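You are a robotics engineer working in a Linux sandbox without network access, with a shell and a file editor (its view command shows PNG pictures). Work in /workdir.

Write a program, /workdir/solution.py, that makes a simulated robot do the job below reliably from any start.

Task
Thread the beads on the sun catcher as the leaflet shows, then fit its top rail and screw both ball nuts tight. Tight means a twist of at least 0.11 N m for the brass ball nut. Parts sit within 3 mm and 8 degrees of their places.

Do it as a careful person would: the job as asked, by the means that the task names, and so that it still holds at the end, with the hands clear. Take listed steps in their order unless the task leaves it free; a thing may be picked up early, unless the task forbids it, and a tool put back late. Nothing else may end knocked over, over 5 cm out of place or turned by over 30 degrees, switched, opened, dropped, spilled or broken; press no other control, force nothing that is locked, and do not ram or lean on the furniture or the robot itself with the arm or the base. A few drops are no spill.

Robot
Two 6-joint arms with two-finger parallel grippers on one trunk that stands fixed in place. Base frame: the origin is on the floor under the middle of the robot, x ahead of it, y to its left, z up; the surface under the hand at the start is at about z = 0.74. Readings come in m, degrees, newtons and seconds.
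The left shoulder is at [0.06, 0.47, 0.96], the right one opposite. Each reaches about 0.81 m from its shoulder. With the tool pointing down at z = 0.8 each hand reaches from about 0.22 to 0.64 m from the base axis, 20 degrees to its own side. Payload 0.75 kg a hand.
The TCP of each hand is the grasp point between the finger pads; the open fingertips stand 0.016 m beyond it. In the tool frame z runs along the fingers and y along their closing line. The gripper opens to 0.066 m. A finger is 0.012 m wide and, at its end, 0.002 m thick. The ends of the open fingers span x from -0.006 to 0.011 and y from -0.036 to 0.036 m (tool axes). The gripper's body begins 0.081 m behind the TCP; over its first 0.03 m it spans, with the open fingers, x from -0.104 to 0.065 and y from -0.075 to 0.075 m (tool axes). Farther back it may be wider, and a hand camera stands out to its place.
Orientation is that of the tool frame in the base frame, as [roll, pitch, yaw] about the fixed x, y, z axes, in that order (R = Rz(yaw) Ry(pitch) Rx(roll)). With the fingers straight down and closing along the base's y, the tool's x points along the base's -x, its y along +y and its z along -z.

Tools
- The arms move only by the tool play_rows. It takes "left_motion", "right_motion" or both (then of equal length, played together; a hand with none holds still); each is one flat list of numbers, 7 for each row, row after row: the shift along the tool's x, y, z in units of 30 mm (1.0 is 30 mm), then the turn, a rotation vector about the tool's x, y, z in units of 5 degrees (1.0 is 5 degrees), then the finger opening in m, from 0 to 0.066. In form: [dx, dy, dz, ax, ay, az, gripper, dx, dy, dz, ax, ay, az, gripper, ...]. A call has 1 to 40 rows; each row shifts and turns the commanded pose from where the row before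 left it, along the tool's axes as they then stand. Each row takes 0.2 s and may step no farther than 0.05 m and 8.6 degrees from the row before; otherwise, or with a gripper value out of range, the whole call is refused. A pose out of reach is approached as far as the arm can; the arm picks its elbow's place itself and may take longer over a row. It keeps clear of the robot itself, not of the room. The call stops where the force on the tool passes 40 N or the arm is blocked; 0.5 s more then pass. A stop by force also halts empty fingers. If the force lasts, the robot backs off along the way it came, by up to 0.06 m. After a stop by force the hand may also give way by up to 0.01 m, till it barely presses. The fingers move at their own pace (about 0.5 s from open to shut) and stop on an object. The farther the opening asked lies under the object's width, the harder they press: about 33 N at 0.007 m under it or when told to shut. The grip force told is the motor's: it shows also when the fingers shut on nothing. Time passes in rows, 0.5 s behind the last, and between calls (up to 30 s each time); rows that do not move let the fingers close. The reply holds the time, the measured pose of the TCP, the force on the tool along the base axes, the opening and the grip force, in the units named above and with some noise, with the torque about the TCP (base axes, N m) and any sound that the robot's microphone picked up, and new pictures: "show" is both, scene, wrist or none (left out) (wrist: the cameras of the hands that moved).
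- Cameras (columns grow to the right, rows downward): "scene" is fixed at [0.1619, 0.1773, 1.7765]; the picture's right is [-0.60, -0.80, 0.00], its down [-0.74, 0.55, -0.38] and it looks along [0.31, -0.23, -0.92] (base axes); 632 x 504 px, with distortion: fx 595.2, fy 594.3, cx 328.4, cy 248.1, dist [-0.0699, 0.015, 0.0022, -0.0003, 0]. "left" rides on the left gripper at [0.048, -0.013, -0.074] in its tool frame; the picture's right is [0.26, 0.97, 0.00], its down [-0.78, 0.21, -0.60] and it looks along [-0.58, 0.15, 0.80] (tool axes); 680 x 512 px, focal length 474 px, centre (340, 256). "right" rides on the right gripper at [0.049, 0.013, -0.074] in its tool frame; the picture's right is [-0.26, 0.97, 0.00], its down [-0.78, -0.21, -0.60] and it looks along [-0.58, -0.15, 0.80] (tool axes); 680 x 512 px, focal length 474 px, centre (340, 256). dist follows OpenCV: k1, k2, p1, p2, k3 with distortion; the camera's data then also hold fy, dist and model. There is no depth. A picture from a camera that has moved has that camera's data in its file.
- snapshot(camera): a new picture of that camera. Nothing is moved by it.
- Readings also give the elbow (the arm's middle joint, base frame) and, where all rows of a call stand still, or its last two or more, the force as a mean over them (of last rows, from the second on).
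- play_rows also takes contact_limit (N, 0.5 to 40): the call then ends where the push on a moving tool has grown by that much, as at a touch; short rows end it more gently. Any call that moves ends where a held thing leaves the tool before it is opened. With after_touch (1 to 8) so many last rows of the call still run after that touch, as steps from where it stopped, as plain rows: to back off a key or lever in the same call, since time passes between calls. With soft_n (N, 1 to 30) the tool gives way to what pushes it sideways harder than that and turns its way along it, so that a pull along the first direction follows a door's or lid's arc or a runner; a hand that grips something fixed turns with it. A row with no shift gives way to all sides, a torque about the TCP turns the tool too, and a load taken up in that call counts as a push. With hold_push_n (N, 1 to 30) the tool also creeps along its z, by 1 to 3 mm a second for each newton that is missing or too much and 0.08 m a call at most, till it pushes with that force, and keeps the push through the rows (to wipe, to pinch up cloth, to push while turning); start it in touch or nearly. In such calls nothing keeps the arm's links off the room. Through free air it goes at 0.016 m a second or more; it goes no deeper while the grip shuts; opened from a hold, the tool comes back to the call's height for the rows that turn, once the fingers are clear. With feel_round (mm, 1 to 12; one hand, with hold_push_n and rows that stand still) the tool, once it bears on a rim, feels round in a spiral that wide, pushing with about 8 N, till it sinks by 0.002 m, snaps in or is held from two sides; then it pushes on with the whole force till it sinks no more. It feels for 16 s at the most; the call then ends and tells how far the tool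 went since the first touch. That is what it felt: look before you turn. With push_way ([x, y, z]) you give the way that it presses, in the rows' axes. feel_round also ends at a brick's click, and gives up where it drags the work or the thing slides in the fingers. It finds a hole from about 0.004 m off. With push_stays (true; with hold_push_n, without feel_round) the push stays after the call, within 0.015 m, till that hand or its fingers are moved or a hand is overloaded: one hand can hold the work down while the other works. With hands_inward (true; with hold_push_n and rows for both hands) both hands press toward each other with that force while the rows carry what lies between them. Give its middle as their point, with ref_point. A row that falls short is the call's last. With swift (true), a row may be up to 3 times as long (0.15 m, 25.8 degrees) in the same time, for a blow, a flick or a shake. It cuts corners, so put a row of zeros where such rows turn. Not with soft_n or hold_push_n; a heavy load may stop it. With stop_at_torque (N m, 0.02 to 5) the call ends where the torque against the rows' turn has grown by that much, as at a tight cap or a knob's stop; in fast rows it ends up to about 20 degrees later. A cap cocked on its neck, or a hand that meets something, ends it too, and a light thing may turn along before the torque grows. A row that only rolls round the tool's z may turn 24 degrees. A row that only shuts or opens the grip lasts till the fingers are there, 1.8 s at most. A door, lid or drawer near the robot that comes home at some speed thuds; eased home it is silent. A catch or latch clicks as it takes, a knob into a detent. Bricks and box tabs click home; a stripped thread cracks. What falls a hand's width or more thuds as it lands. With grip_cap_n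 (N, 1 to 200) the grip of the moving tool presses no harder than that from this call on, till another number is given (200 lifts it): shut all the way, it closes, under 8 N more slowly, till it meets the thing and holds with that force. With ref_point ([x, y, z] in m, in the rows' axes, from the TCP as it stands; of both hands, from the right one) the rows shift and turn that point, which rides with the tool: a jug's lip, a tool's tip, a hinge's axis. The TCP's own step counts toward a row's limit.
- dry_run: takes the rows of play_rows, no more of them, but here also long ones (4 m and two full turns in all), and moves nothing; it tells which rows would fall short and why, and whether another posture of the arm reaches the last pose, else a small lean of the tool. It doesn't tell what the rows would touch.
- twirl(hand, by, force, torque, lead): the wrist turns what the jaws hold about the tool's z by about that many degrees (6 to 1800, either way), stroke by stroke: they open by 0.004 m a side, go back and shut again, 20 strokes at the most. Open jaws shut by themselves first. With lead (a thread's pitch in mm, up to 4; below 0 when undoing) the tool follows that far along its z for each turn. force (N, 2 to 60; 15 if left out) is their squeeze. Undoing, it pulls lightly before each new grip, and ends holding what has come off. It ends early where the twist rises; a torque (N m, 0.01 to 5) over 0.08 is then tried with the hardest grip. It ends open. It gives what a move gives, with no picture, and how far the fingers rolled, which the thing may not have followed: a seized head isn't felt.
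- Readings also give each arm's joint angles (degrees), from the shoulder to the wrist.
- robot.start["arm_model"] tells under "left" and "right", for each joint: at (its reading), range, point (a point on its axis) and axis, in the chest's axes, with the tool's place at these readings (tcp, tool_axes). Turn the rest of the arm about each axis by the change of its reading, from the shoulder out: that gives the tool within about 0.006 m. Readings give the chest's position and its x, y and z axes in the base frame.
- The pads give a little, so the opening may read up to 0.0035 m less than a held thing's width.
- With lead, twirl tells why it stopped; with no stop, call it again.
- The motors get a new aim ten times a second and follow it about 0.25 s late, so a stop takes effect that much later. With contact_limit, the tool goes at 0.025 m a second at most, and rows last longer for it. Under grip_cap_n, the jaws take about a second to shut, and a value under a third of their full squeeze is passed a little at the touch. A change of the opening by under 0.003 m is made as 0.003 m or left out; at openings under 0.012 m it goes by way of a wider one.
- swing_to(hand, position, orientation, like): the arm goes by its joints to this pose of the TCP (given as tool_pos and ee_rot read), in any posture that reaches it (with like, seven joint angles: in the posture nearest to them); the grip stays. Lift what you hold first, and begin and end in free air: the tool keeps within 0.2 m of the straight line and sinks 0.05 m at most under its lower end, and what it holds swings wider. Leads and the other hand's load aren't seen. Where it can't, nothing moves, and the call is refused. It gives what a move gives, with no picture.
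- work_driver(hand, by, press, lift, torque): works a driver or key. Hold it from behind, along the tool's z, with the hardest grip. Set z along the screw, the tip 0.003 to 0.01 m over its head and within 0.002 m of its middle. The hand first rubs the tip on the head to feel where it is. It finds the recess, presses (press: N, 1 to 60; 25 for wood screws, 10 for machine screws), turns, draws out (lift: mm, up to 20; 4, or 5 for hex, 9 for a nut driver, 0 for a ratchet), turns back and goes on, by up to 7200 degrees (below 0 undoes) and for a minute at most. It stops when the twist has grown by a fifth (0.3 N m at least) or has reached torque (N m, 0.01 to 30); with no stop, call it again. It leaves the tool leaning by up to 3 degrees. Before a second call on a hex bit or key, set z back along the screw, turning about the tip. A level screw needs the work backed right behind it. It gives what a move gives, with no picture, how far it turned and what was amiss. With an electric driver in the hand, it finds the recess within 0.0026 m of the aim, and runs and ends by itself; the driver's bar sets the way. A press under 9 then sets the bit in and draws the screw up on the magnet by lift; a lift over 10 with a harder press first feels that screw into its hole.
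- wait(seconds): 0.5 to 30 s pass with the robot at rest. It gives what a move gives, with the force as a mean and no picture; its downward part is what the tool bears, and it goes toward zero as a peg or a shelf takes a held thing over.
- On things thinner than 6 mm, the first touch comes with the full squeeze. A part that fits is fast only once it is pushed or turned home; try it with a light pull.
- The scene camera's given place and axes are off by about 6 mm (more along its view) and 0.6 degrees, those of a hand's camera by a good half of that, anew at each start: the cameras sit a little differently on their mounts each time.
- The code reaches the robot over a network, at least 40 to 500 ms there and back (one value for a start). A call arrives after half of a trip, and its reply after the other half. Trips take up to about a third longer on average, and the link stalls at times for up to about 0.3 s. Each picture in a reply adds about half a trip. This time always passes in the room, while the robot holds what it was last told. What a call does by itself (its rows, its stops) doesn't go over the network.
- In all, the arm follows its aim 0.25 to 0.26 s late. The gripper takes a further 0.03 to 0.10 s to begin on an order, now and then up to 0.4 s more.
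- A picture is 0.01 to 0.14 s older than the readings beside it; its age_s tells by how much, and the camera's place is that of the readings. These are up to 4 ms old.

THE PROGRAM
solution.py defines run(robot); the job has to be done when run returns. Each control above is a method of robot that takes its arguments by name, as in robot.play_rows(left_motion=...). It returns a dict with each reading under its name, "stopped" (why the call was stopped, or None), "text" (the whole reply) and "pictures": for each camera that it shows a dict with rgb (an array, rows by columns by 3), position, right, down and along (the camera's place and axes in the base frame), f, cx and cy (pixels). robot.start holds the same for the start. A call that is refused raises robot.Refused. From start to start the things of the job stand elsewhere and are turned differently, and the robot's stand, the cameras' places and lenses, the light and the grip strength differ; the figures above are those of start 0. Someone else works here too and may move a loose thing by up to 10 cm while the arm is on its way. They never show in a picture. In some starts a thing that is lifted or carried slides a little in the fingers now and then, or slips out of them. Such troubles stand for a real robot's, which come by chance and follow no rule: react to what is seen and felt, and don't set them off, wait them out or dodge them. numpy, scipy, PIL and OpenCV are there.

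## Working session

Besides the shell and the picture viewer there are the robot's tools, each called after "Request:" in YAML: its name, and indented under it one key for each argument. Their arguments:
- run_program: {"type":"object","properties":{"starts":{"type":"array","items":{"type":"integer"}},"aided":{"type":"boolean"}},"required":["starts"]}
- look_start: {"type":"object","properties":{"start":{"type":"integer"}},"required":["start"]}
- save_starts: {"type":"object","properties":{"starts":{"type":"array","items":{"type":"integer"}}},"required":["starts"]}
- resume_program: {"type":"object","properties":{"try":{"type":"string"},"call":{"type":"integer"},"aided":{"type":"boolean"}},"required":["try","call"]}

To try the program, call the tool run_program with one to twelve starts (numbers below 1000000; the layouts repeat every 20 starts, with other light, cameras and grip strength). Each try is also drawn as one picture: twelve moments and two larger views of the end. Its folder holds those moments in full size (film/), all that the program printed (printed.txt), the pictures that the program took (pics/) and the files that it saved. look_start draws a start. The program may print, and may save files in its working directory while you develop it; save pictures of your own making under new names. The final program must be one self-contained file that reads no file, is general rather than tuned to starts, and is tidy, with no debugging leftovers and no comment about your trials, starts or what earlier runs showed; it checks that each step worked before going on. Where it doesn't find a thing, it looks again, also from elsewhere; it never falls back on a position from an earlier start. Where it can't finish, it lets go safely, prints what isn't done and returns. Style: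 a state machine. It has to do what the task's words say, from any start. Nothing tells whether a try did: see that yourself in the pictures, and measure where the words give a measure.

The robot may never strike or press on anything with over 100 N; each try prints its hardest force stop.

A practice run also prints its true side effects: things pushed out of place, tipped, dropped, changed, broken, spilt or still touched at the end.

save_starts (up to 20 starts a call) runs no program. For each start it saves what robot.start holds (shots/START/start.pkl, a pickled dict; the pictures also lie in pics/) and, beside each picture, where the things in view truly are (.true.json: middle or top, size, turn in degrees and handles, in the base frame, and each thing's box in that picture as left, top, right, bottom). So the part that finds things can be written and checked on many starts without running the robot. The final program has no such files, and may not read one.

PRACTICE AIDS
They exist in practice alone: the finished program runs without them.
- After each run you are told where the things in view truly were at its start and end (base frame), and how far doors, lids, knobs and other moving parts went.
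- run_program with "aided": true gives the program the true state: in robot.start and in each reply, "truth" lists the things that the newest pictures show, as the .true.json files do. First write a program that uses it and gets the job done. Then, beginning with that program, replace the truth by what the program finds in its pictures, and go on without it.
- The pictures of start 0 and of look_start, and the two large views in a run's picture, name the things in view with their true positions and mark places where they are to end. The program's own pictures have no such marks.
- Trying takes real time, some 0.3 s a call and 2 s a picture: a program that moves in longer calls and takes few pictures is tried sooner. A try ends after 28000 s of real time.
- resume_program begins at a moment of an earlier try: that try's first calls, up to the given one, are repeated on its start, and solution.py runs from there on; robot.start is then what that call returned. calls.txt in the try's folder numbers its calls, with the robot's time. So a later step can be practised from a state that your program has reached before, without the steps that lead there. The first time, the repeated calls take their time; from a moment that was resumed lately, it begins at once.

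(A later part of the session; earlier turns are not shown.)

```bash
cd /workdir && cat src/f_room.py src/g_plans.py
```

```text
# -------------------------------------------------------------------- room

def hand_pieces(opening):
    """The fingers, their knuckles, the camera and the gripper's body as convex pieces in the tool's axes."""
    knuckles = [slab((36, 44, 36), -64, 0) + [2 * MM, side * (opening / 2 + 26 * MM), 0] for side in (1, -1)]
    camera = slab((26, 60, 26), -80, 0) + [52 * MM, 0, 0]
    body = slab((169, 150, 150), -156, 0) - [19.5 * MM, 0, 0]
    return [finger.points for finger in finger_shape(opening, -50)] + knuckles + [camera, body]


@lru_cache(maxsize=None)
def hand_faces(opening):
    """The hand's corners and its pieces' face planes, with the room that the bulky pieces should keep."""
    hulls = [ConvexHull(piece) for piece in hand_pieces(opening)]
    extra = [0, 0, 4 * MM, 4 * MM, 4 * MM, 6 * MM]
    corners = np.vstack([np.c_[hull.points[hull.vertices], [room] * len(hull.vertices)] for hull, room in zip(hulls, extra)])
    return corners, [np.unique(hull.equations.round(6), axis=0) - [0, 0, 0, room] for hull, room in zip(hulls, extra)]


def clearance(tool, opening, balls):
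    """How far a hand stays from some balls; its fingertips may come close to the table."""
    corners, pieces = hand_faces(round(opening, 3))
    local = tool.into(balls[:, :3])
    gaps = [np.min(np.max(local @ faces[:, :3].T + faces[:, 3], axis=1) - balls[:, 3]) for faces in pieces]
    bulky = corners[corners[:, 3] > 0]
    return min(*gaps, np.min(tool.out(bulky[:, :3])[:, 2] - bulky[:, 3]) - FELT)


def gap_between(balls, others):
    return np.min(cdist(balls[:, :3], others[:, :3]) - balls[:, 3:] - others[:, 3])


class Room:
    """What is known of the things on the table."""

    TRAYS = ((0.168, 0.22), (0.24, 0.24))
    LEAFLET = (0.42, 0.32, 67)

    def __init__(self, calibration):
        self.calibration = calibration
        self.loose, self.mounted = [], []
        self.trays, self.leaflet, self.near_edge = [], None, None
        self.fixtures = np.zeros((0, 4))

    @property
    def frame(self):
        return self.calibration.frame

    def mount(self, part, step):
        """Notes a part as sitting on the frame, in whose axes its pose is then told."""
        part.pose = upright([step.x * MM, 0, step.z * MM])
        self.mounted = [other for other in self.mounted if other is not part] + [part]
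        self.calibration.shape = self.frame_shape(self.mounted)

    @staticmethod
    def frame_shape(parts):
        studs = FRAME[-2:]
        if any(part.kind == "rail" for part in parts):
            studs = [stud_shape(x, RAIL_TOP)._replace(mark=True) for x in POSTS
                     if not any(part.kind == "nut" and part.pose.p[0] * x > 0 for part in parts)]
        return FRAME[:-2] + studs + [part.cover for part in parts]

    def floor(self, point):
        inside = [np.all(abs(tray.into(point)[:2]) < np.array(size) / 2) for tray, size in self.trays]
        return FELT if any(inside) else TABLE

    def balls(self, without=None, frame=None, rods=RODS):
        """Everything on the table but one part, as balls."""
        frame = frame or self.frame
        return np.vstack([self.fixtures, placed(frame_balls(rods), frame)]
                         + [placed(part.balls, frame @ part.pose) for part in self.mounted if part is not without]
                         + [placed(part.balls, part.pose) for part in self.loose if part is not without])

    def free_spots(self, arm, part):
        """Places for a part, on the table or in a tray, with room around them; the handiest for this arm first."""
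        spots = level_grid((self.near_edge + 0.06, 0.6), (-0.5, 0.4), TABLE + 15 * MM, 0.015).reshape(-1, 3)
        balls = self.balls(part)
        room = np.min(cdist(spots, balls[:, :3]) - balls[:, 3], axis=1)
        reach = length((spots - arm.linkage.shoulder)[:, :2])
        cost = length(spots - part.pose.p) + 2 * abs(reach - 0.4) - 4 * np.minimum(room, 0.05)
        return [spots[k] for k in np.argsort(cost) if room[k] > 0.028 and 0.27 < reach[k] < 0.54]

    def hide_frame(self, view):
        for solid in self.calibration.shape:
            view.block(self.frame.out(solid.points), 4)

    def hide_leaflet(self, view):
        width, height, slope = self.LEAFLET
        top = height * np.array([np.cos(np.radians(slope)), 0, np.sin(np.radians(slope))])
        view.block(self.leaflet.out([np.add(corner, [0, side * width / 2, 0])
                                     for corner in ([0, 0, 0], top, [0.2, 0, 0]) for side in (1, -1)]))

    def find_fixtures(self, views):
        """Finds both trays, the leaflet and the table's near edge."""
        plan = Plan(views, TABLE + 6 * MM)
        pale = (plan.g > 1.035 * plan.r) & (plan.g > 0.6)
        y = plan.grid[..., 1] - self.frame.p[1]
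        self.trays, sticks = [], []
        for size, side in zip(self.TRAYS, (1, -1)):
            for tray in plan.boxes(pale & (y * side > 0), np.subtract(size, 0.02), np.r_[-12:13, 78:103], 20 * MM):
                self.trays.append((tray, size))
                corners = tray.out((np.r_[size, 0] / 2 - [5 * MM, 5 * MM, -1.5 * MM]) * [[1, 1, 1], [1, -1, 1], [-1, -1, 1], [-1, 1, 1]])
                sticks += [balls_along(a, b, 5 * MM) for a, b in zip(corners, np.roll(corners, 1, axis=0))]
        printed = (plan.b > 1.1 * plan.r) | plan.walnut
        behind = plan.grid[..., 0] > max([tray.p[0] + size[0] / 2 for tray, size in self.trays], default=0) - 0.04
        width, height, slope = self.LEAFLET
        strips = plan.boxes(printed & behind, (0.05, width), np.r_[-16:17], 30 * MM)
        if len(self.trays) < 2 or not strips:
            raise Trouble("the trays or the leaflet aren't to be seen")
        bright = plan.share(plan.g > 0.7)[:, abs(y[0]) < 0.35].sum(axis=1)
        rows = plan.grid[:, 0, 0]
        off_table = (bright < 0.5 * plan.seen[:, abs(y[0]) < 0.35].sum(axis=1) + 10) & (rows < self.frame.p[0])
        self.near_edge = np.max(rows[off_table], initial=rows[0])
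        self.leaflet = Pose(strips[0].out([-0.025, 0, -6 * MM]), strips[0].R)
        for up in np.arange(0, height, 12 * MM):
            middle = turn_y(-slope) @ [up, 0, -10 * MM]
            sticks.append(balls_along(*self.leaflet.out([middle + [0, side * width / 2, 0] for side in (1, -1)]), 14 * MM))
        self.fixtures = np.vstack(sticks)

    def survey(self, views, least=0.3):
        """Replaces what is known of the loose parts wherever these views show the table."""
        for view in views:
            self.hide_frame(view)
        if self.leaflet is None:
            self.find_fixtures(views)
        for view in views:
            self.hide_leaflet(view)
        plan = Plan(views, TABLE + 13 * MM, x_range=(self.near_edge, 0.78))
        found = []
        if not any(part.kind == "rail" for part in self.mounted):
            rails = plan.boxes(plan.walnut, np.array(RAIL[:2]) * MM, np.arange(-90, 90, 2), 10 * MM)
            found += [Part("rail", pose) for pose in rails]
        paints = list(Plan.PAINTS)
        density = np.array([plan.density(paint) for paint in paints])
        while density.max() > least:
            k, i, j = np.unravel_index(np.argmax(density), density.shape)
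            away = length(plan.grid - plan.grid[i, j])
            kind = paints[k]
            if kind == "gold":
                kind = "nut" if np.median(plan.hue[plan.painted(kind) & (away < 10 * MM)]) < 41.5 else "yellow"
            found.append(Part(kind, upright(plan.grid[i, j])))
            density[:, away < 17 * MM] = 0
            density[k, away < 20 * MM] = 0
        shown = plan.grid[plan.seen]
        self.loose = found + [part for part in self.loose if length(shown - part.pose.p).min() > 12 * MM]


# ------------------------------------------------------------------- plans

PAD = np.array([3.6, 0, 10]) * MM  # The middle of the finger pads, in the tool's axes.
NUT_HOLD = np.array([0.6, 0, 8.5]) * MM  # A nut is held close to the tool's axis.
ROD_HOLD = ROD_TOP - 12  # The height at which the frame is carried by its middle rod, in mm.


class Grip(namedtuple("Grip", "azimuth tilt opening hold", defaults=(PAD,))):
    """A way to hold a thing: the tool's direction, the opening before it shuts, and the held point in its axes."""

    @property
    def axes(self):
        return pointing(self.azimuth, self.tilt)

    def at(self, point):
        return Pose(point - self.axes @ self.hold, self.axes)


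def cheapest(options, extra=lambda option: 0.0):
    """The best of some (cost, option) pairs, where an extra cost is slow to reckon; (inf, None) if none will do."""
    best = np.inf, None
    for cost, option in sorted(options, key=lambda pair: pair[0]):
        if cost >= best[0]:
            break
        cost += extra(option)
        if cost < best[0]:
            best = cost, option
    return best


def strain(arm, poses, opening, balls):
    """A cost for a stretched arm and for little room around the hand; infinite where it won't do."""
    if any(arm.ease(pose) < 2 for pose in poses):
        return np.inf
    gap = np.inf
    for pose in poses:
        gap = min(gap, clearance(pose, opening, balls))
        if gap < 0.5 * MM:
            return np.inf
    return 3 * max(0, 5 - gap / MM) ** 2 + max(0, 62 - arm.joints_for(poses[0])[2]) / 2


def grip_strain(arm, grip, point, balls):
    """The strain of coming to a point with a grip, and of leaving upward."""
    pose = grip.at(point)
    back = arm.behind(pose)
    way = [pose, back, arm.above(back), arm.above(pose), arm.reachable(pose.shifted(UP * 0.04)),
           arm.reachable(back.shifted(UP * 0.04))]
    return strain(arm, way, grip.opening, balls)


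def best_grip(arm, point, width, tilt, balls, hold=PAD, azimuths=None):
    """The best grip at one tilt for a thing of this width, from any side or from the given ones."""
    bearing = arm.bearing(point)
    azimuths = bearing + np.arange(-150, 151, 10) if azimuths is None else azimuths
    grips = [(abs(wrap(azimuth - bearing)) / 5 + cost, Grip(azimuth, tilt, width + spare * MM, hold))
             for azimuth in azimuths for spare, cost in ((14, 0), (9, 12))]
    return cheapest(grips, lambda grip: grip_strain(arm, grip, point, balls))


def frame_path(start, goal):
    """Poses from one place of the frame to another; it begins to turn once it is under way."""
    yaw = heading(start.R[:, 0])
    change = wrap(heading(goal.R[:, 0]) - yaw)
    count = int(max(length(goal.p - start.p) / 0.03, abs(change) / 10)) + 2
    return [upright(start.p + (goal.p - start.p) * share, yaw + change * max(0, (share - 0.25) / 0.75))
            for share in np.arange(1, count + 1) / count]


def base_gap(middles, yaw, balls):
    """How far the frame's base stays from some balls, seen from above, for one or more places."""
    offsets = (balls[:, :3] - np.reshape(middles, (-1, 1, 3))) @ turn_z(yaw)
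    return np.min(length(np.maximum(abs(offsets[..., :2]) - np.array(BASE[:2]) * MM / 2, 0)) - balls[:, 3], axis=1)


Pick = namedtuple("Pick", "arm part grip")
Turn = namedtuple("Turn", "grip spot axes")
Carry = namedtuple("Carry", "arm grip goal lift")


class Planner:
    """Chooses grips and places. Each method returns (cost, choice), or (inf, None)."""

    def __init__(self, room, arms):
        self.room, self.arms = room, arms
        self.left, self.right = arms

    def any_grip(self, arm, part, balls=None, tilts=(20, 30, 10, 0, 40, -15, 48, -28)):
        """Some grip by which an arm can look at a part and take it."""
        balls = self.room.balls(part) if balls is None else balls
        for rank, tilt in enumerate(tilts):
            cost, grip = best_grip(arm, part.pose.p, part.width, tilt, balls)
            if grip:
                return cost + 5 * rank, grip
        return np.inf, None

    def threading(self, arm, bead, x):
        """The grips, at one tilt, to take a standing bead and to bring it to the rod at x."""
        tip = self.room.frame.out([x * MM, 0, ROD_TOP * MM])
        at_bead, at_rod = self.room.balls(bead), self.room.balls(rods=[rod for rod in RODS if rod != x])
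        options = []
        for tilt in range(10, 46, 5):
            if abs(tilt - 22) / 2 > cheapest(options)[0]:
                continue
            cost, over_rod = best_grip(arm, tip + UP * 5 * MM, bead.width, tilt, at_rod)
            if over_rod:
                more, grip = best_grip(arm, bead.pose.p, bead.width, tilt, at_bead)
                options.append((cost + more + abs(tilt - 22) / 2, (grip, over_rod)))
        return cheapest(options)

    def railing(self, arm, rail):
        """The grips, at one tilt, to take the rail by its middle and to bring it over the frame."""
        frame, hold = self.room.frame, np.array([3.6, 0, 12.3]) * MM
        balls, options = self.room.balls(rail), []
        for tilt in (0, 10, -10, 20, -20):
            (cost, grip), (more, over_frame) = (
                best_grip(arm, point, rail.width, tilt, near, hold, heading(pose.R[:, 0]) + np.array([0, 180]))
                for point, pose, near in ((rail.pose.p, rail.pose, balls),
                                          (frame.out([0, 0, STUD_TOP * MM]), frame, self.room.balls(rail, rods=()))))
            options.append((cost + more + abs(tilt), (grip, over_frame)))
        return cheapest(options)

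    def screwing(self, arm, nut, x):
        """Upright grips with the nut on the tool's axis, so that rolling the tool turns it."""
        hold, top = NUT_HOLD, self.room.frame.out([x * MM, 0, (STUD_TOP + NUT / 2) * MM])
        cost, grip = best_grip(arm, nut.pose.p, nut.width, 0, self.room.balls(nut), hold)
        wound_back = arm.bearing(top) + np.array([140, 110, 80])
        more, over_stud = best_grip(arm, top, nut.width, 0, self.room.balls(nut), hold, wound_back)
        return cheapest([(cost + more, (grip, over_stud))])

    def mounting(self, arm, part, step):
        """The grips to take a standing part and to bring it to its place."""
        if part.kind == "rail":
            return self.railing(arm, part)
        return (self.screwing if part.kind == "nut" else self.threading)(arm, part, step.x)

    def setting_down(self, arm, part, tilt, rise, azimuths=None):
        """A free spot, and tool axes at a tilt, to set a part down whose middle ends rise above the floor."""
        balls = self.room.balls(part)
        options = []
        for rank, spot in enumerate(self.room.free_spots(arm, part)[:60]):
            if rank > cheapest(options)[0]:
                break
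            point = np.r_[spot[:2], self.room.floor(spot) + rise]
            cost, grip = best_grip(arm, point, part.width, tilt, balls, azimuths=azimuths)
            options += [(cost + rank, (point, grip.axes))] if grip else []
        return cheapest(options)

    def standing_up(self, arm, part):
        """Takes a lying part at one tilt and sets it down at another, so that it stands."""
        balls, rise = self.room.balls(part), part.points[:, 2].max()
        places = {}

        def place(tilt):
            if tilt not in places:
                places[tilt] = self.setting_down(arm, part, tilt, rise)
            return places[tilt]

        options = []
        for axis in (part.pose.axis, -part.pose.axis)[:1 if part.kind == "nut" else 2]:
            lean = angle_between(axis, UP)
            for first in (-32, -25, -15, 0, 15, 30, 40, 48):
                for sense in (1, -1):
                    last = int(np.clip(5 * round((first + sense * lean) / 5), -32, 50))
                    left = abs(lean - abs(last - first))
                    if left < 19:
                        azimuths = heading(axis * sense) + np.array([0, -8, 8])
                        options.append((left + max(abs(first - 9), abs(last - 9)) / 4, (first, last, azimuths)))
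        best = np.inf, None
        for cost, (first, last, azimuths) in sorted(options, key=lambda pair: pair[0]):
            for rank, azimuth in enumerate(azimuths):
                more, grip = best_grip(arm, part.pose.p, part.width, first, balls, azimuths=[azimuth])
                total = cost + more + 15 * (rank > 0)
                if total < best[0] and total + place(last)[0] < best[0]:
                    best = total + place(last)[0], Turn(grip, *place(last)[1])
        return best

    def moving(self, arm, part, handy):
        """Takes a part as it lies and sets it down, turned about the upright, where handy(part) costs least."""
        balls = self.room.balls(part)
        across = None if part.stands else heading(part.pose.axis) + np.array([0, 180, -15, 15, 165, 195])
        cost, grip = cheapest([(cost + abs(tilt - 10) / 4, grip) for tilt in range(-30, 46, 5) for cost, grip in
                               [best_grip(arm, part.pose.p, part.width, tilt, balls, azimuths=across)]])
        if not grip:
            return np.inf, None
        pose, rise = part.pose, part.pose.p[2] - self.room.floor(part.pose.p)
        options = []
        for spot in self.room.free_spots(arm, part)[:40:4]:
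            point = np.r_[spot[:2], self.room.floor(spot) + rise]
            for azimuth in arm.bearing(point) + np.arange(-150, 151, 30):
                turned = grip._replace(azimuth=azimuth)
                if grip_strain(arm, turned, point, balls) < 30:
                    part.pose = Pose(point, turned.axes @ grip.axes.T @ pose.R)
                    options.append((handy(part)[0], Turn(grip, point, turned.axes)))
                    part.pose = pose
            if cheapest(options)[0] < 60:
                break
        return cheapest(options)

    def reach_cost(self, middles, yaw):
        """How badly the arms have to stretch to work on the frame at some places."""
        def farthest(arm, xs):
            spots = np.reshape(middles, (-1, 1, 3)) + np.outer(xs, turn_z(yaw)[:, 0]) * MM
            return length((spots - arm.linkage.shoulder)[..., :2]).max(axis=1) / MM

        posts, rods = farthest(self.right, POSTS), farthest(self.left, RODS)
        cost = np.maximum(posts - 505, 0) ** 2 / 40 + np.maximum(rods - 640, 0) ** 2 / 50
        return np.where((posts < 562) & (rods < 700), cost, np.inf)

    def crowding(self, frame):
        """How hard the loose parts near the frame are to take with the frame at a place."""
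        near = [part for part in self.room.loose if part.kind != "rail" and length(part.pose.p - frame.p) < 0.2]
        costs = [min(self.any_grip(arm, part, self.room.balls(part, frame))[0]
                     for arm in ([self.right] if part.kind == "nut" else self.arms)) for part in near]
        return sum(min(cost / 3, 150) for cost in costs)

    def carrying(self, goal):
        """The arm, grip and lift to carry the frame to a goal."""
        start, others = self.room.frame, self.room.balls(frame=upright([0, 0, 0]))
        path = frame_path(start, goal)
        low, high = others[abs(others[:, 2] - TABLE) < 0.045], others[others[:, 2] > TABLE + 0.03]
        gaps = [min(base_gap(pose.p, heading(pose.R[:, 0]), balls)[0] for pose in path) for balls in (low, high)]
        if gaps[1] < 8 * MM:
            return np.inf, None
        lift = 0.014 if gaps[0] > 8 * MM else 0.042
        point, balls = start.p + UP * ROD_HOLD * MM, self.room.balls(rods=(RODS[0], RODS[2]))
        change = wrap(heading(goal.R[:, 0]) - heading(start.R[:, 0]))

        def effort(choice):
            arm, grip = choice
            way = [(pose @ start.inverse() @ grip.at(point)).shifted(UP * (lift + 0.035)) for pose in path]
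            return grip_strain(arm, grip, point, balls) + strain(arm, way, 0.0, others)

        choices = [(abs(tilt - 20) / 3 + max(abs(twist), abs(end)) / 5, (arm, Grip(arm.bearing(point) + twist, tilt, 0.022)))
                   for arm in self.arms for tilt in range(0, 46, 5) for twist in range(-100, 101, 10)
                   for end in [wrap(arm.bearing(point) + twist + change - arm.bearing(goal.p))]]
        cost, choice = cheapest(choices, effort)
        return (cost + 20 * (lift > 0.02), Carry(*choice, goal, lift)) if choice else (np.inf, None)

    def frame_place(self):
        """A way to carry the frame to a free place where both arms can work on it."""
        start, others = self.room.frame, self.room.balls(frame=upright([0, 0, 0]))
        others = others[(abs(others[:, 2] - TABLE) < 0.04) & (abs(others[:, 1] + 0.06) < 0.3)]
        grid = level_grid((0.26, 0.5), (-0.2, 0.06), TABLE, 5 * MM).reshape(-1, 3)
        places = []
        for change in range(-110, 111, 5):
            yaw = heading(start.R[:, 0]) + change
            margins = grid[:, 0] - abs(turn_z(yaw)[0, :2]) @ BASE[:2] * MM / 2 - self.room.near_edge
            middles = grid[(self.reach_cost(grid, yaw) < np.inf) & (margins > 5 * MM)]
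            margins = margins[(self.reach_cost(grid, yaw) < np.inf) & (margins > 5 * MM)]
            gaps = base_gap(middles, yaw, others)
            costs = (self.reach_cost(middles, yaw) + np.maximum(30 - gaps / MM, 0) ** 2 / 8 + abs(change) / 6
                     + np.maximum(35 - margins / MM, 0) ** 2 / 25 + 60 * length(middles - start.p))
            places += [(cost, middle, yaw) for cost, middle, gap in zip(costs, middles, gaps) if gap > 10 * MM]
        tried, best = [], (np.inf, None)
        for cost, middle, yaw in sorted(places, key=lambda place: place[0]):
            if len(tried) == 25 or cost >= best[0]:
                break
            if all(length(middle - other) / 0.02 + abs(yaw - turned) / 20 > 1 for other, turned in tried):
                tried.append((middle, yaw))
                more, carry = self.carrying(upright(middle, yaw))
                if cost + more < best[0]:
                    best = cheapest([best, (cost + more + self.crowding(carry.goal), carry)])
        return best
```

```bash
cd /workdir && cat src/h_worker.py src/dev.py build.py lib.py ed.py
```

```text
# ------------------------------------------------------------------ skills

# Where each camera is aimed to see its side of the table: x, y and the tool's tilt.
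SURVEY = {"left": ((0.28, 0.32, -20), (0.42, 0.32, -10), (0.56, 0.28, -5), (0.55, 0.1, -5), (0.4, 0.1, -10),
                   (0.27, 0.04, -15)),
          "right": ((0.28, -0.46, -20), (0.42, -0.46, -10), (0.56, -0.44, -5), (0.55, -0.25, -5), (0.4, -0.25, -10),
                    (0.27, -0.2, -15))}


class Worker:
    """Looking, taking and putting down. The pose of the held part is told in its tool's axes."""

    def __init__(self, robot):
        self.link = Link(robot)
        self.left, self.right = self.arms = [Arm(self.link, side) for side in ("left", "right")]
        self.calibration = Calibration(self.arms)
        self.room = Room(self.calibration)
        self.planner = Planner(self.room, self.arms)
        self.arm, self.held = self.left, None

    def use(self, arm):
        """Makes an arm the working one, after parking the other."""
        if arm is not self.arm:
            self.park()
        self.arm = arm
        return arm

    def travel(self, *poses, **options):
        """Goes over the frame's top to the first pose, then on through the others."""
        detour = [self.arm.above(pose) for pose in (self.arm.tool, poses[0]) if pose.p[2] < SAFE - 5 * MM]
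        self.arm.go(*detour, *poses, **options)

    def park(self):
        if length(self.arm.tool.p - self.arm.home.p) > 0.03:
            self.travel(self.arm.home, rest=0)

    def look_at(self, point, twist=0, tilt=0, distance=0.3):
        """A picture of a point, from the nearest pose to the wished one that the arm can take."""
        arm = self.arm
        wishes = [(abs(dt) / 10 + abs(dd) / 0.04 + abs(twist) * (1 - share) / 15, twist * share, tilt + dt, distance + dd)
                  for share in (1, 0.6, 0.3, 0) for dt in range(-30, 41, 5) for dd in np.arange(0, 0.25, 0.02)]
        for _, turned, tilted, away in sorted(wishes):
            pose = arm.aimed_at(point, arm.bearing(point) + turned, tilted, away)
            if pose.p[2] > SAFE - 5 * MM and tilted < 40 and arm.ease(pose) > 3:
                self.travel(pose, rest=2, show="wrist", grip=None if self.held else arm.WIDE)
                return arm.look()
        raise Trouble(f"the {arm.side} camera can't be aimed at {point.round(2)}")

    def search_fingers(self):
        """Two pictures in which the fingertips were found, each at another opening."""
        arm, views = self.arm, []
        for opening, twist in ((0.05, 0), (0.025, 0), (0.04, 35), (0.03, -35), (0.045, -70)):
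            arm.swing_to(Pose(arm.home.p, turn_z(twist) @ arm.home.R))
            arm.set_grip(opening, show="wrist")
            view = arm.look()
            views += [view] * self.calibration.see_fingers(view)
            if len(views) == 2:
                return views
        raise Trouble(f"the {arm.side} camera doesn't show the fingers")

    def search_frame(self, moved):
        for aside, twist in (((0, 0), 0), ((-0.06, 0), 25), ((0.06, 0), -25), ((0, 0.1), 0), ((0, -0.1), 0)):
            view = self.look_at(self.room.frame.p + [*aside, 0.04], twist, 5, 0.38)
            if self.calibration.find_frame(view, moved):
                return view
        raise Trouble("the frame isn't to be seen")

    def circle_frame(self, stations):
        """Looks at the frame from some (twist, tilt, distance); returns the pictures that showed it."""
        views = (self.look_at(self.room.frame.p + UP * 0.07, *station) for station in stations)
        return [view for view in views if self.calibration.see_frame(view, (16, 10, 6, 4, 2.5, 2.5))]

    def carry_frame(self, goal, grip, lift):
        """Carries the frame by its middle rod to a new place."""
        arm, sighting = self.arm, Sighting(self.room)

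        def look():
            if not sighting.update(arm.look()):
                raise Trouble("the frame isn't where it was")

        self.travel(arm.behind(grip.at(sighting.point(0, ROD_HOLD))), grip=grip.opening, rest=2, show="wrist")
        look()
        arm.go(grip.at(sighting.point(0, ROD_HOLD + 40)), rest=0)
        arm.hover(grip.at(sighting.point(0, ROD_HOLD + 20)).p, 1.2 * MM)
        look()
        arm.sink(grip.at(sighting.point(0, ROD_HOLD)).p[2])
        start, taken = sighting.pose, arm.tool
        note("rod at", taken.into(sighting.point(0, ROD_HOLD)) / MM)  # DEV
        arm.set_grip(0.0, rest=5)
        arm.rise_to(taken.p[2] + lift)
        note("lifted", (arm.tool.p - taken.p) / MM, arm.opening)  # DEV
        for pose in frame_path(start, goal):
            aim = (pose @ start.inverse() @ taken).shifted(UP * lift)
            arm.move(aim.shifted(arm.aim.p - arm.tool.p), step=0.008, rest=0)
            note("carried", (arm.tool.p - aim.p) / MM)  # DEV
        arm.shift((aim.p - arm.tool.p) * [1, 1, 0], step=0.005)
        arm.rise_to(taken.p[2] + MM)
        arm.shift(-UP * 6 * MM, step=0.003)
        note("set down", (arm.tool.p - aim.p + UP * lift) / MM, (arm.aim.p - arm.tool.p) / MM)  # DEV
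        self.calibration.put_frame(arm.tool @ taken.inverse() @ start, 5, 6)
        self.let_go(0.03)
        arm.shift(UP * 0.03, step=0.012)

    def inspect(self, part, grip):
        """Finds a loose part from behind the pose that would take it."""
        if grip:
            self.travel(self.arm.behind(grip.at(part.pose.p)), grip=max(grip.opening, 0.045), rest=2, show="wrist")
        view = self.arm.look() if grip else self.look_at(part.pose.p, distance=0.22)
        self.room.hide_frame(view)
        if not part.locate(view, self.room.floor(part.pose.p)):
            raise Trouble(f"the {part} isn't where it was")
        self.room.loose = [other for other in self.room.loose
                           if other is part or length(other.pose.p - part.pose.p) > 15 * MM]

    def take(self, part, grip):
        """Takes a part that has just been inspected, and finds how it lies in the fingers."""
        arm, floor = self.arm, self.room.floor(part.pose.p)
        over = UP * (part.pose.out(part.points)[:, 2].max() - part.pose.p[2] + 10 * MM)
        arm.go(grip.at(part.pose.p + over + UP * 0.02), grip=grip.opening, rest=0)
        for _ in range(3):
            arm.hover(grip.at(part.pose.p + over).p, 1.3 * MM)
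            if not part.track(arm.look(), floor):
                raise Trouble(f"the {part} isn't where it was")
            miss = (arm.tool.out(grip.hold) - part.pose.p) @ turn_z(grip.azimuth)
            if abs(miss[0]) < 2 * MM and abs(miss[1]) < 1.5 * MM:
                break
        left = arm.sink(grip.at(part.pose.p).p[2], 3 * MM)
        note("grasp", str(part), grip[:3], "at", arm.tool.into(part.pose.p) / MM, "left", left / MM)  # DEV
        if left > 5 * MM:
            raise Trouble(f"the fingers don't get down around the {part}")
        in_hand = arm.tool.inverse() @ part.pose
        arm.set_grip(0.0, rest=5, grip_cap_n=200)
        self.room.loose.remove(part)
        self.held, part.pose = part, Pose(in_hand.p * [1, 0, 1], in_hand.R)
        if arm.shift(UP * 0.035, step=0.012, rest=1, show="wrist"):
            raise Trouble(f"the {part} didn't come up")
        self.see_held(arm.look(), 2.0)

    def see_held(self, view, play=1.0):
        """Finds the held part's pose in the fingers. It counts as having slid only if that fits clearly better."""
        part, before = self.held, view.tool @ self.held.pose
        if view.opening < part.width - 7 * MM:
            raise Trouble(f"the {part} isn't in the fingers")
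        turns = np.array([0.4, 1.0, 0.4] if part.kind == "rail" else [1.5, 2.0, 1.5]) * play
        fit, merit = part.fit([view], before, spread(turns, np.array([0.3, 0.15, 0.4]) * play, view.tool.R), (6, 4, 2.5, 2.5))
        guesses = [np.zeros(6)]
        if min(support(fit) + 0.1, support(fit, part.holes, 1) if fit.expected[part.holes].sum() > 8 else 1) < 0.75:
            guesses += [np.r_[roll, pitch, 0, 0, 0, 0] for roll in (0, -8, 8) for pitch in (0, -8, 8, -18, 18)][1:]
            guesses += [np.r_[0, pitch, 0, x, 0, z] for pitch in (0, -12, 12) for x in (-3, 0, 3) for z in (-3, 0, 3) if x or z]
        slid, more = part.best_fit(view, [view.tool @ part.pose.nudged(guess) for guess in guesses],
                                   spread(2.5 * turns, (1.5, 0.25, 1.5), view.tool.R))
        note("held", str(part), round(view.opening / MM, 1), part.pose.step_to(view.tool.inverse() @ fit.pose), view.tool.into(fit.pose.p) / MM, fit.found, fit.expected, len(guesses), round(more - merit), *(["SLID", part.pose.step_to(view.tool.inverse() @ slid.pose), slid.found] if more > merit + 0.15 * fit.expected.sum() else []), pose=fit.pose, slid=slid.pose, kind=part.kind)  # DEV
        if more > merit + 0.15 * fit.expected.sum():
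            fit = slid
        if support(fit, least=40) < 0.3:
            raise Trouble(f"the {part} isn't to be seen in the fingers")
        part.pose = view.tool.inverse() @ fit.pose
        view.block(fit.pose.out(part.points), 3)

    def put_down(self, spot, axes):
        """Sets the held part down at a spot with the tool at these axes."""
        arm, part, floor = self.arm, self.held, self.room.floor(spot)

        def tool_pose():
            return Pose(part.resting(spot, axes @ part.pose.R, floor).p - axes @ part.pose.p, axes)

        self.travel(tool_pose().shifted(UP * 0.04), tool_pose().shifted(UP * 0.015), rest=1, show="wrist")
        self.see_held(arm.look())
        left = arm.sink(tool_pose().p[2] - 1 * MM, 3 * MM)
        note("put", str(part), "left", left / MM, "lean", angle_between(arm.tool.R @ part.pose.axis, UP))  # DEV
        part.pose = arm.tool @ part.pose
        self.let_go(part.width + 12 * MM)
        self.room.loose.append(part)
        arm.shift(UP * 0.02 - arm.tool.axis * 0.01, -arm.tool.axis * 0.03, rest=1)

    def let_go(self, opening):
        self.arm.set_grip(opening, rest=4)
        self.held = None


class Sighting:
    """The frame's pose as one arm sees it from close by, which is truer for that arm than the calibration's."""

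    def __init__(self, room):
        self.room, self.pose = room, room.frame
        self.covariance = spread((0.25, 0.25, 0.8), (2.0, 2.0, 0.7))

    def update(self, view, loose=0.0):
        """Fits the frame; loose (mm) allows for a push since the last picture. Returns whether it was found."""
        for play, reaches in ((loose, (14, 8, 5, 3, 2.5)), (loose + 4, (30, 20, 14, 8, 5, 3, 2.5))):
            covariance = self.covariance + spread((0.08 + 0.2 * loose, 0.08 + 0.2 * loose, 0.08 + 0.4 * play),
                                                  (0.25 + play, 0.25 + play, 0.25 + 0.3 * loose))
            fit = fit_shape([view], self.room.calibration.shape, self.pose, covariance, reaches)
            note("frame", self.room.frame.step_to(fit.pose), fit.found[:8], fit.expected[:8], pose=fit.pose)  # DEV
            if support(fit, slice(1, None), 20) > 0.5:
                self.pose, self.covariance = fit.pose, np.linalg.inv(np.linalg.inv(covariance) + fit.info)
                return True
        return False

    def point(self, x, z):
        return self.pose.out([x * MM, 0, z * MM])
import re, pickle, sys, time, traceback, copy
np.set_printoptions(suppress=True, linewidth=200, precision=2, legacy="1.25")
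LOG, JOB, NOTES = [], [], open('notes.txt', 'w')
def strip(reply):
    r = dict(reply); r["pictures"] = {k: {a: b for a, b in v.items() if a != "rgb"} for k, v in (reply.get("pictures") or {}).items()}
    return r
def state():
    if not JOB or not hasattr(JOB[0], "calibration"): return None
    c = JOB[0].calibration
    return dict(errors={a.side: a.errors.copy() for a in c.arms}, place=c.place.copy())
_call = Link.call
def call(self, control, **arguments):
    LOG[-1]["state"] = state()
    stack = [f.name for f in traceback.extract_stack()[:-1] if f.filename.endswith("solution.py")]
    try: reply = _call(self, control, **arguments)
    except Trouble as t:
        print("REFUSED", t); raise
    LOG.append(dict(control=control, args=arguments, reply=strip(reply), stack=stack, notes=[]))
    if reply.get("stopped"): note("stopped", reply["stopped"])
    return reply
Link.call = call
def note(tag, *what, **data):
    LOG[-1]["notes"].append((tag, what, data))
    print(f"[{len(LOG) - 1} {LOG[-1]['reply']['clock']:.0f}s]", tag, re.sub(r"(\.\d{3})\d+", r"\1", " ".join(map(str, what))), file=NOTES, flush=True)
def truth(name):
    return [t for t in LOG[-1]["reply"].get("truth", []) if name in t["name"]]
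CKPT = {}
def dumps(x):
    import io
    class P(pickle.Pickler):
        def persistent_id(self, o):
            if o is JOB[0].link: return "link"
            if isinstance(o, type) and globals().get(o.__name__) is o and o.__module__ == Pose.__module__: return o.__name__
    f = io.BytesIO(); P(f).dump(x); return f.getvalue()
def loads(b, link):
    import io
    class U(pickle.Unpickler):
        def persistent_load(self, k): return link if k == "link" else globals()[k]
    return U(io.BytesIO(b)).load()
def checkpoint(job, state):
    n = len(LOG) - 1 + int(FLAGS.get("call", 0))
    CKPT.setdefault(n, (state.__name__, dumps(job.__dict__), dumps(LOG[0].get("first", LOG[0]["reply"]))))
    pickle.dump(CKPT, open("ckpt.pkl", "wb"))
    return n
_init = Job.__init__
def init(self, robot):
    JOB.append(self); _init(self, robot)
    if "layers" in FLAGS: self.todo = self.todo[:int(FLAGS["layers"])] + self.todo[5:]
Job.__init__ = init
_run = run
def run(robot):
    LOG.append(dict(control="start", args={}, reply=strip(robot.start), stack=[], notes=[]))
    t0 = time.process_time()
    try:
        if "RESUME" in globals():
            job = Job.__new__(Job); JOB.append(job); link = Link(robot)
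            job.__dict__.update(loads(RESUME[1], link))
            for part in job.room.loose + job.room.mounted: part.__init__(part.kind, part.pose)
            LOG[0]["first"] = loads(RESUME[2], link)
            job.work(getattr(job, FLAGS.get("state", RESUME[0])))
        else: _run(robot)
    except Exception: traceback.print_exc(file=sys.stdout)
    LOG[-1]["state"] = state()
    print("cpu", round(time.process_time() - t0), "calls", len(LOG))
    def plain(x):
        if isinstance(x, Pose): return ("Pose", x.p, x.R)
        if isinstance(x, dict): return {k: plain(v) for k, v in x.items()}
        if isinstance(x, (list, tuple)): return [plain(v) for v in x]
        return x
    pickle.dump(plain(LOG), open("log.pkl", "wb"))
"""python build.py            -> final solution.py
   python build.py dev [extra.py] [K=V ...] -> with logging (and an experiment that overrides things)"""
import glob, sys
text = "".join(open(f).read() for f in sorted(glob.glob("/workdir/src/[a-z]_*.py")))
if len(sys.argv) == 1:
    text = "".join(l for l in text.splitlines(True) if not l.rstrip().endswith("# DEV"))
else:
    flags = dict(a.split("=") for a in sys.argv[2:] if "=" in a)
    text += f"\n\nFLAGS = {flags!r}\n" + open("/workdir/src/dev.py").read()
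    if "resume" in flags:
        import pickle
        text += f"\nRESUME = {pickle.load(open('/workdir/runs/' + flags['resume'] + '/ckpt.pkl', 'rb'))[int(flags['call'])]!r}\n"
    for a in sys.argv[2:]:
        if "=" not in a: text += "\n" + open(a).read()
compile(text, "solution.py", "exec")
open("/workdir/solution.py", "w").write(text)
print(text.count("\n"), "lines")
import glob, pickle, os, sys, time
for _f in sorted(glob.glob('/workdir/src/[a-z]_*.py')): exec(compile(open(_f).read(), _f, 'exec'))
from mont import mont
VERBOSE=[False]
def note(tag,*what,**data):
    if VERBOSE[0]: print(tag,*what)
np.set_printoptions(suppress=True, linewidth=200, precision=2)
class FakeRobot:
    Refused = KeyError
    def __init__(self, start): self.start = start
def overlay(view, items, scale=2, crop=None):
    im = cv2.resize(view.rgb[..., ::-1], None, fx=scale, fy=scale, interpolation=cv2.INTER_CUBIC).copy()
    bl = cv2.resize(view.blocked, None, fx=scale, fy=scale, interpolation=cv2.INTER_NEAREST)
    cv2.drawContours(im, cv2.findContours(bl, cv2.RETR_LIST, cv2.CHAIN_APPROX_NONE)[0], -1, (0, 0, 200), 1)
    for shape, pose in items:
        o = outline_of(view, shape, pose, 4)
        if not len(o.piece): continue
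        e, w = find_edges(view, shape, o, 2.5)
        for u, ee, ww in zip(o.pixels, e, w):
            cv2.circle(im, tuple(int(v) for v in ((u + .5) * scale - .5) * 4), 5, (0, 255, 0) if ww > 0 and length(u - ee) < 1.3 else (255, 0, 255), -1, cv2.LINE_AA, 2)
    if crop is not None:
        (x, y), r = crop; x = int(np.clip(x, r, 680 - r)); y = int(np.clip(y, r, 512 - r))
        im = im[(y - r) * scale:(y + r) * scale, (x - r) * scale:(x + r) * scale]
    return im[::-1, ::-1]
class Run:
    def __init__(self, name):
        self.dir = sorted(glob.glob(f'/workdir/runs/{name}'))[-1]
        self.log = pickle.load(open(self.dir + '/log.pkl', 'rb'))
        self.link = Link(FakeRobot(self.log[0].get('first', self.log[0]['reply'])))
        self.arms = [Arm(self.link, 'left'), Arm(self.link, 'right')]
        self.cal = Calibration(self.arms)
    def at(self, i, state=None):
        self.link.reply = r = self.log[i]['reply']
        st = self.log[i if state is None else state].get('state')
        if st:
            for a in self.arms: a.errors = st['errors'][a.side]
            self.cal.place = st['place']
        return r
    def view(self, i, state=None, side=None):
        r = dict(self.at(i, state)); side = side or [k for k in r['pictures'] if k != 'scene'][0]
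        r['pictures'] = {side: dict(r['pictures'][side], rgb=cv2.imread(self.file(i, side))[..., ::-1])}
        self.link.reply = r
        return self.arms[side == 'right'].look()
    def file(self, i, side):
        return sorted(glob.glob(f'{self.dir}/pics/*_{side}.png'), key=lambda f: int(os.path.basename(f).split('_')[0]))[sum(side in e['reply']['pictures'] for e in self.log[:i])]
    def noted(self, tag):
        return [(i, n[1], n[2]) for i, e in enumerate(self.log) for n in e['notes'] if n[0] == tag]
def unplain(x): return Pose(x[1], x[2])
def joint_log(R, arm):
    """per call: (index, commanded joints, measured joints)"""
    out = []; R.at(0); cmd = arm.reading
    for i, e in enumerate(R.log):
        R.at(i)
        if e['control'] == 'swing_to' and e['args']['hand'] == arm.side:
            cmd = Pose(np.array(e['args']['position']), Rotation.from_euler('xyz', e['args']['orientation'], True).as_matrix())
        elif e['args'].get(arm.side + '_motion'):
            for row in np.reshape(e['args'][arm.side + '_motion'], (-1, 7)):
                cmd = Pose(cmd.out(row[:3] * .03), cmd.R @ turn(row[3:6] * 5))
            if e['reply']['stopped']: cmd = arm.reading
        else: continue
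        out.append((i, arm.linkage.inverse(cmd), arm.joints))
    return out
def torques(arm):
    q = arm.joints; P = arm.linkage.forward(q); F = np.array(arm.read('contact_force')); M = np.array(arm.read('moment'))
    t = []
    for k in range(6):
        s = P.step_to(arm.linkage.forward(q + np.eye(6)[k] * .01)) / np.radians(.01)
        t.append(np.radians(s[:3]) @ M + s[3:] * MM @ F)
    return np.array(t)
def edit(f,*pairs):
    f='/workdir/src/'+f if '/' not in f else f
    s=open(f).read()
    for a,b in pairs:
        if isinstance(a,tuple):
            i=s.index(a[0]); j=s.index(a[1],i) if a[1] else len(s); s=s[:i]+b+s[j:]
        else:
            assert a in s,(f,a); s=s.replace(a,b)
    open(f,'w').write(s)
```

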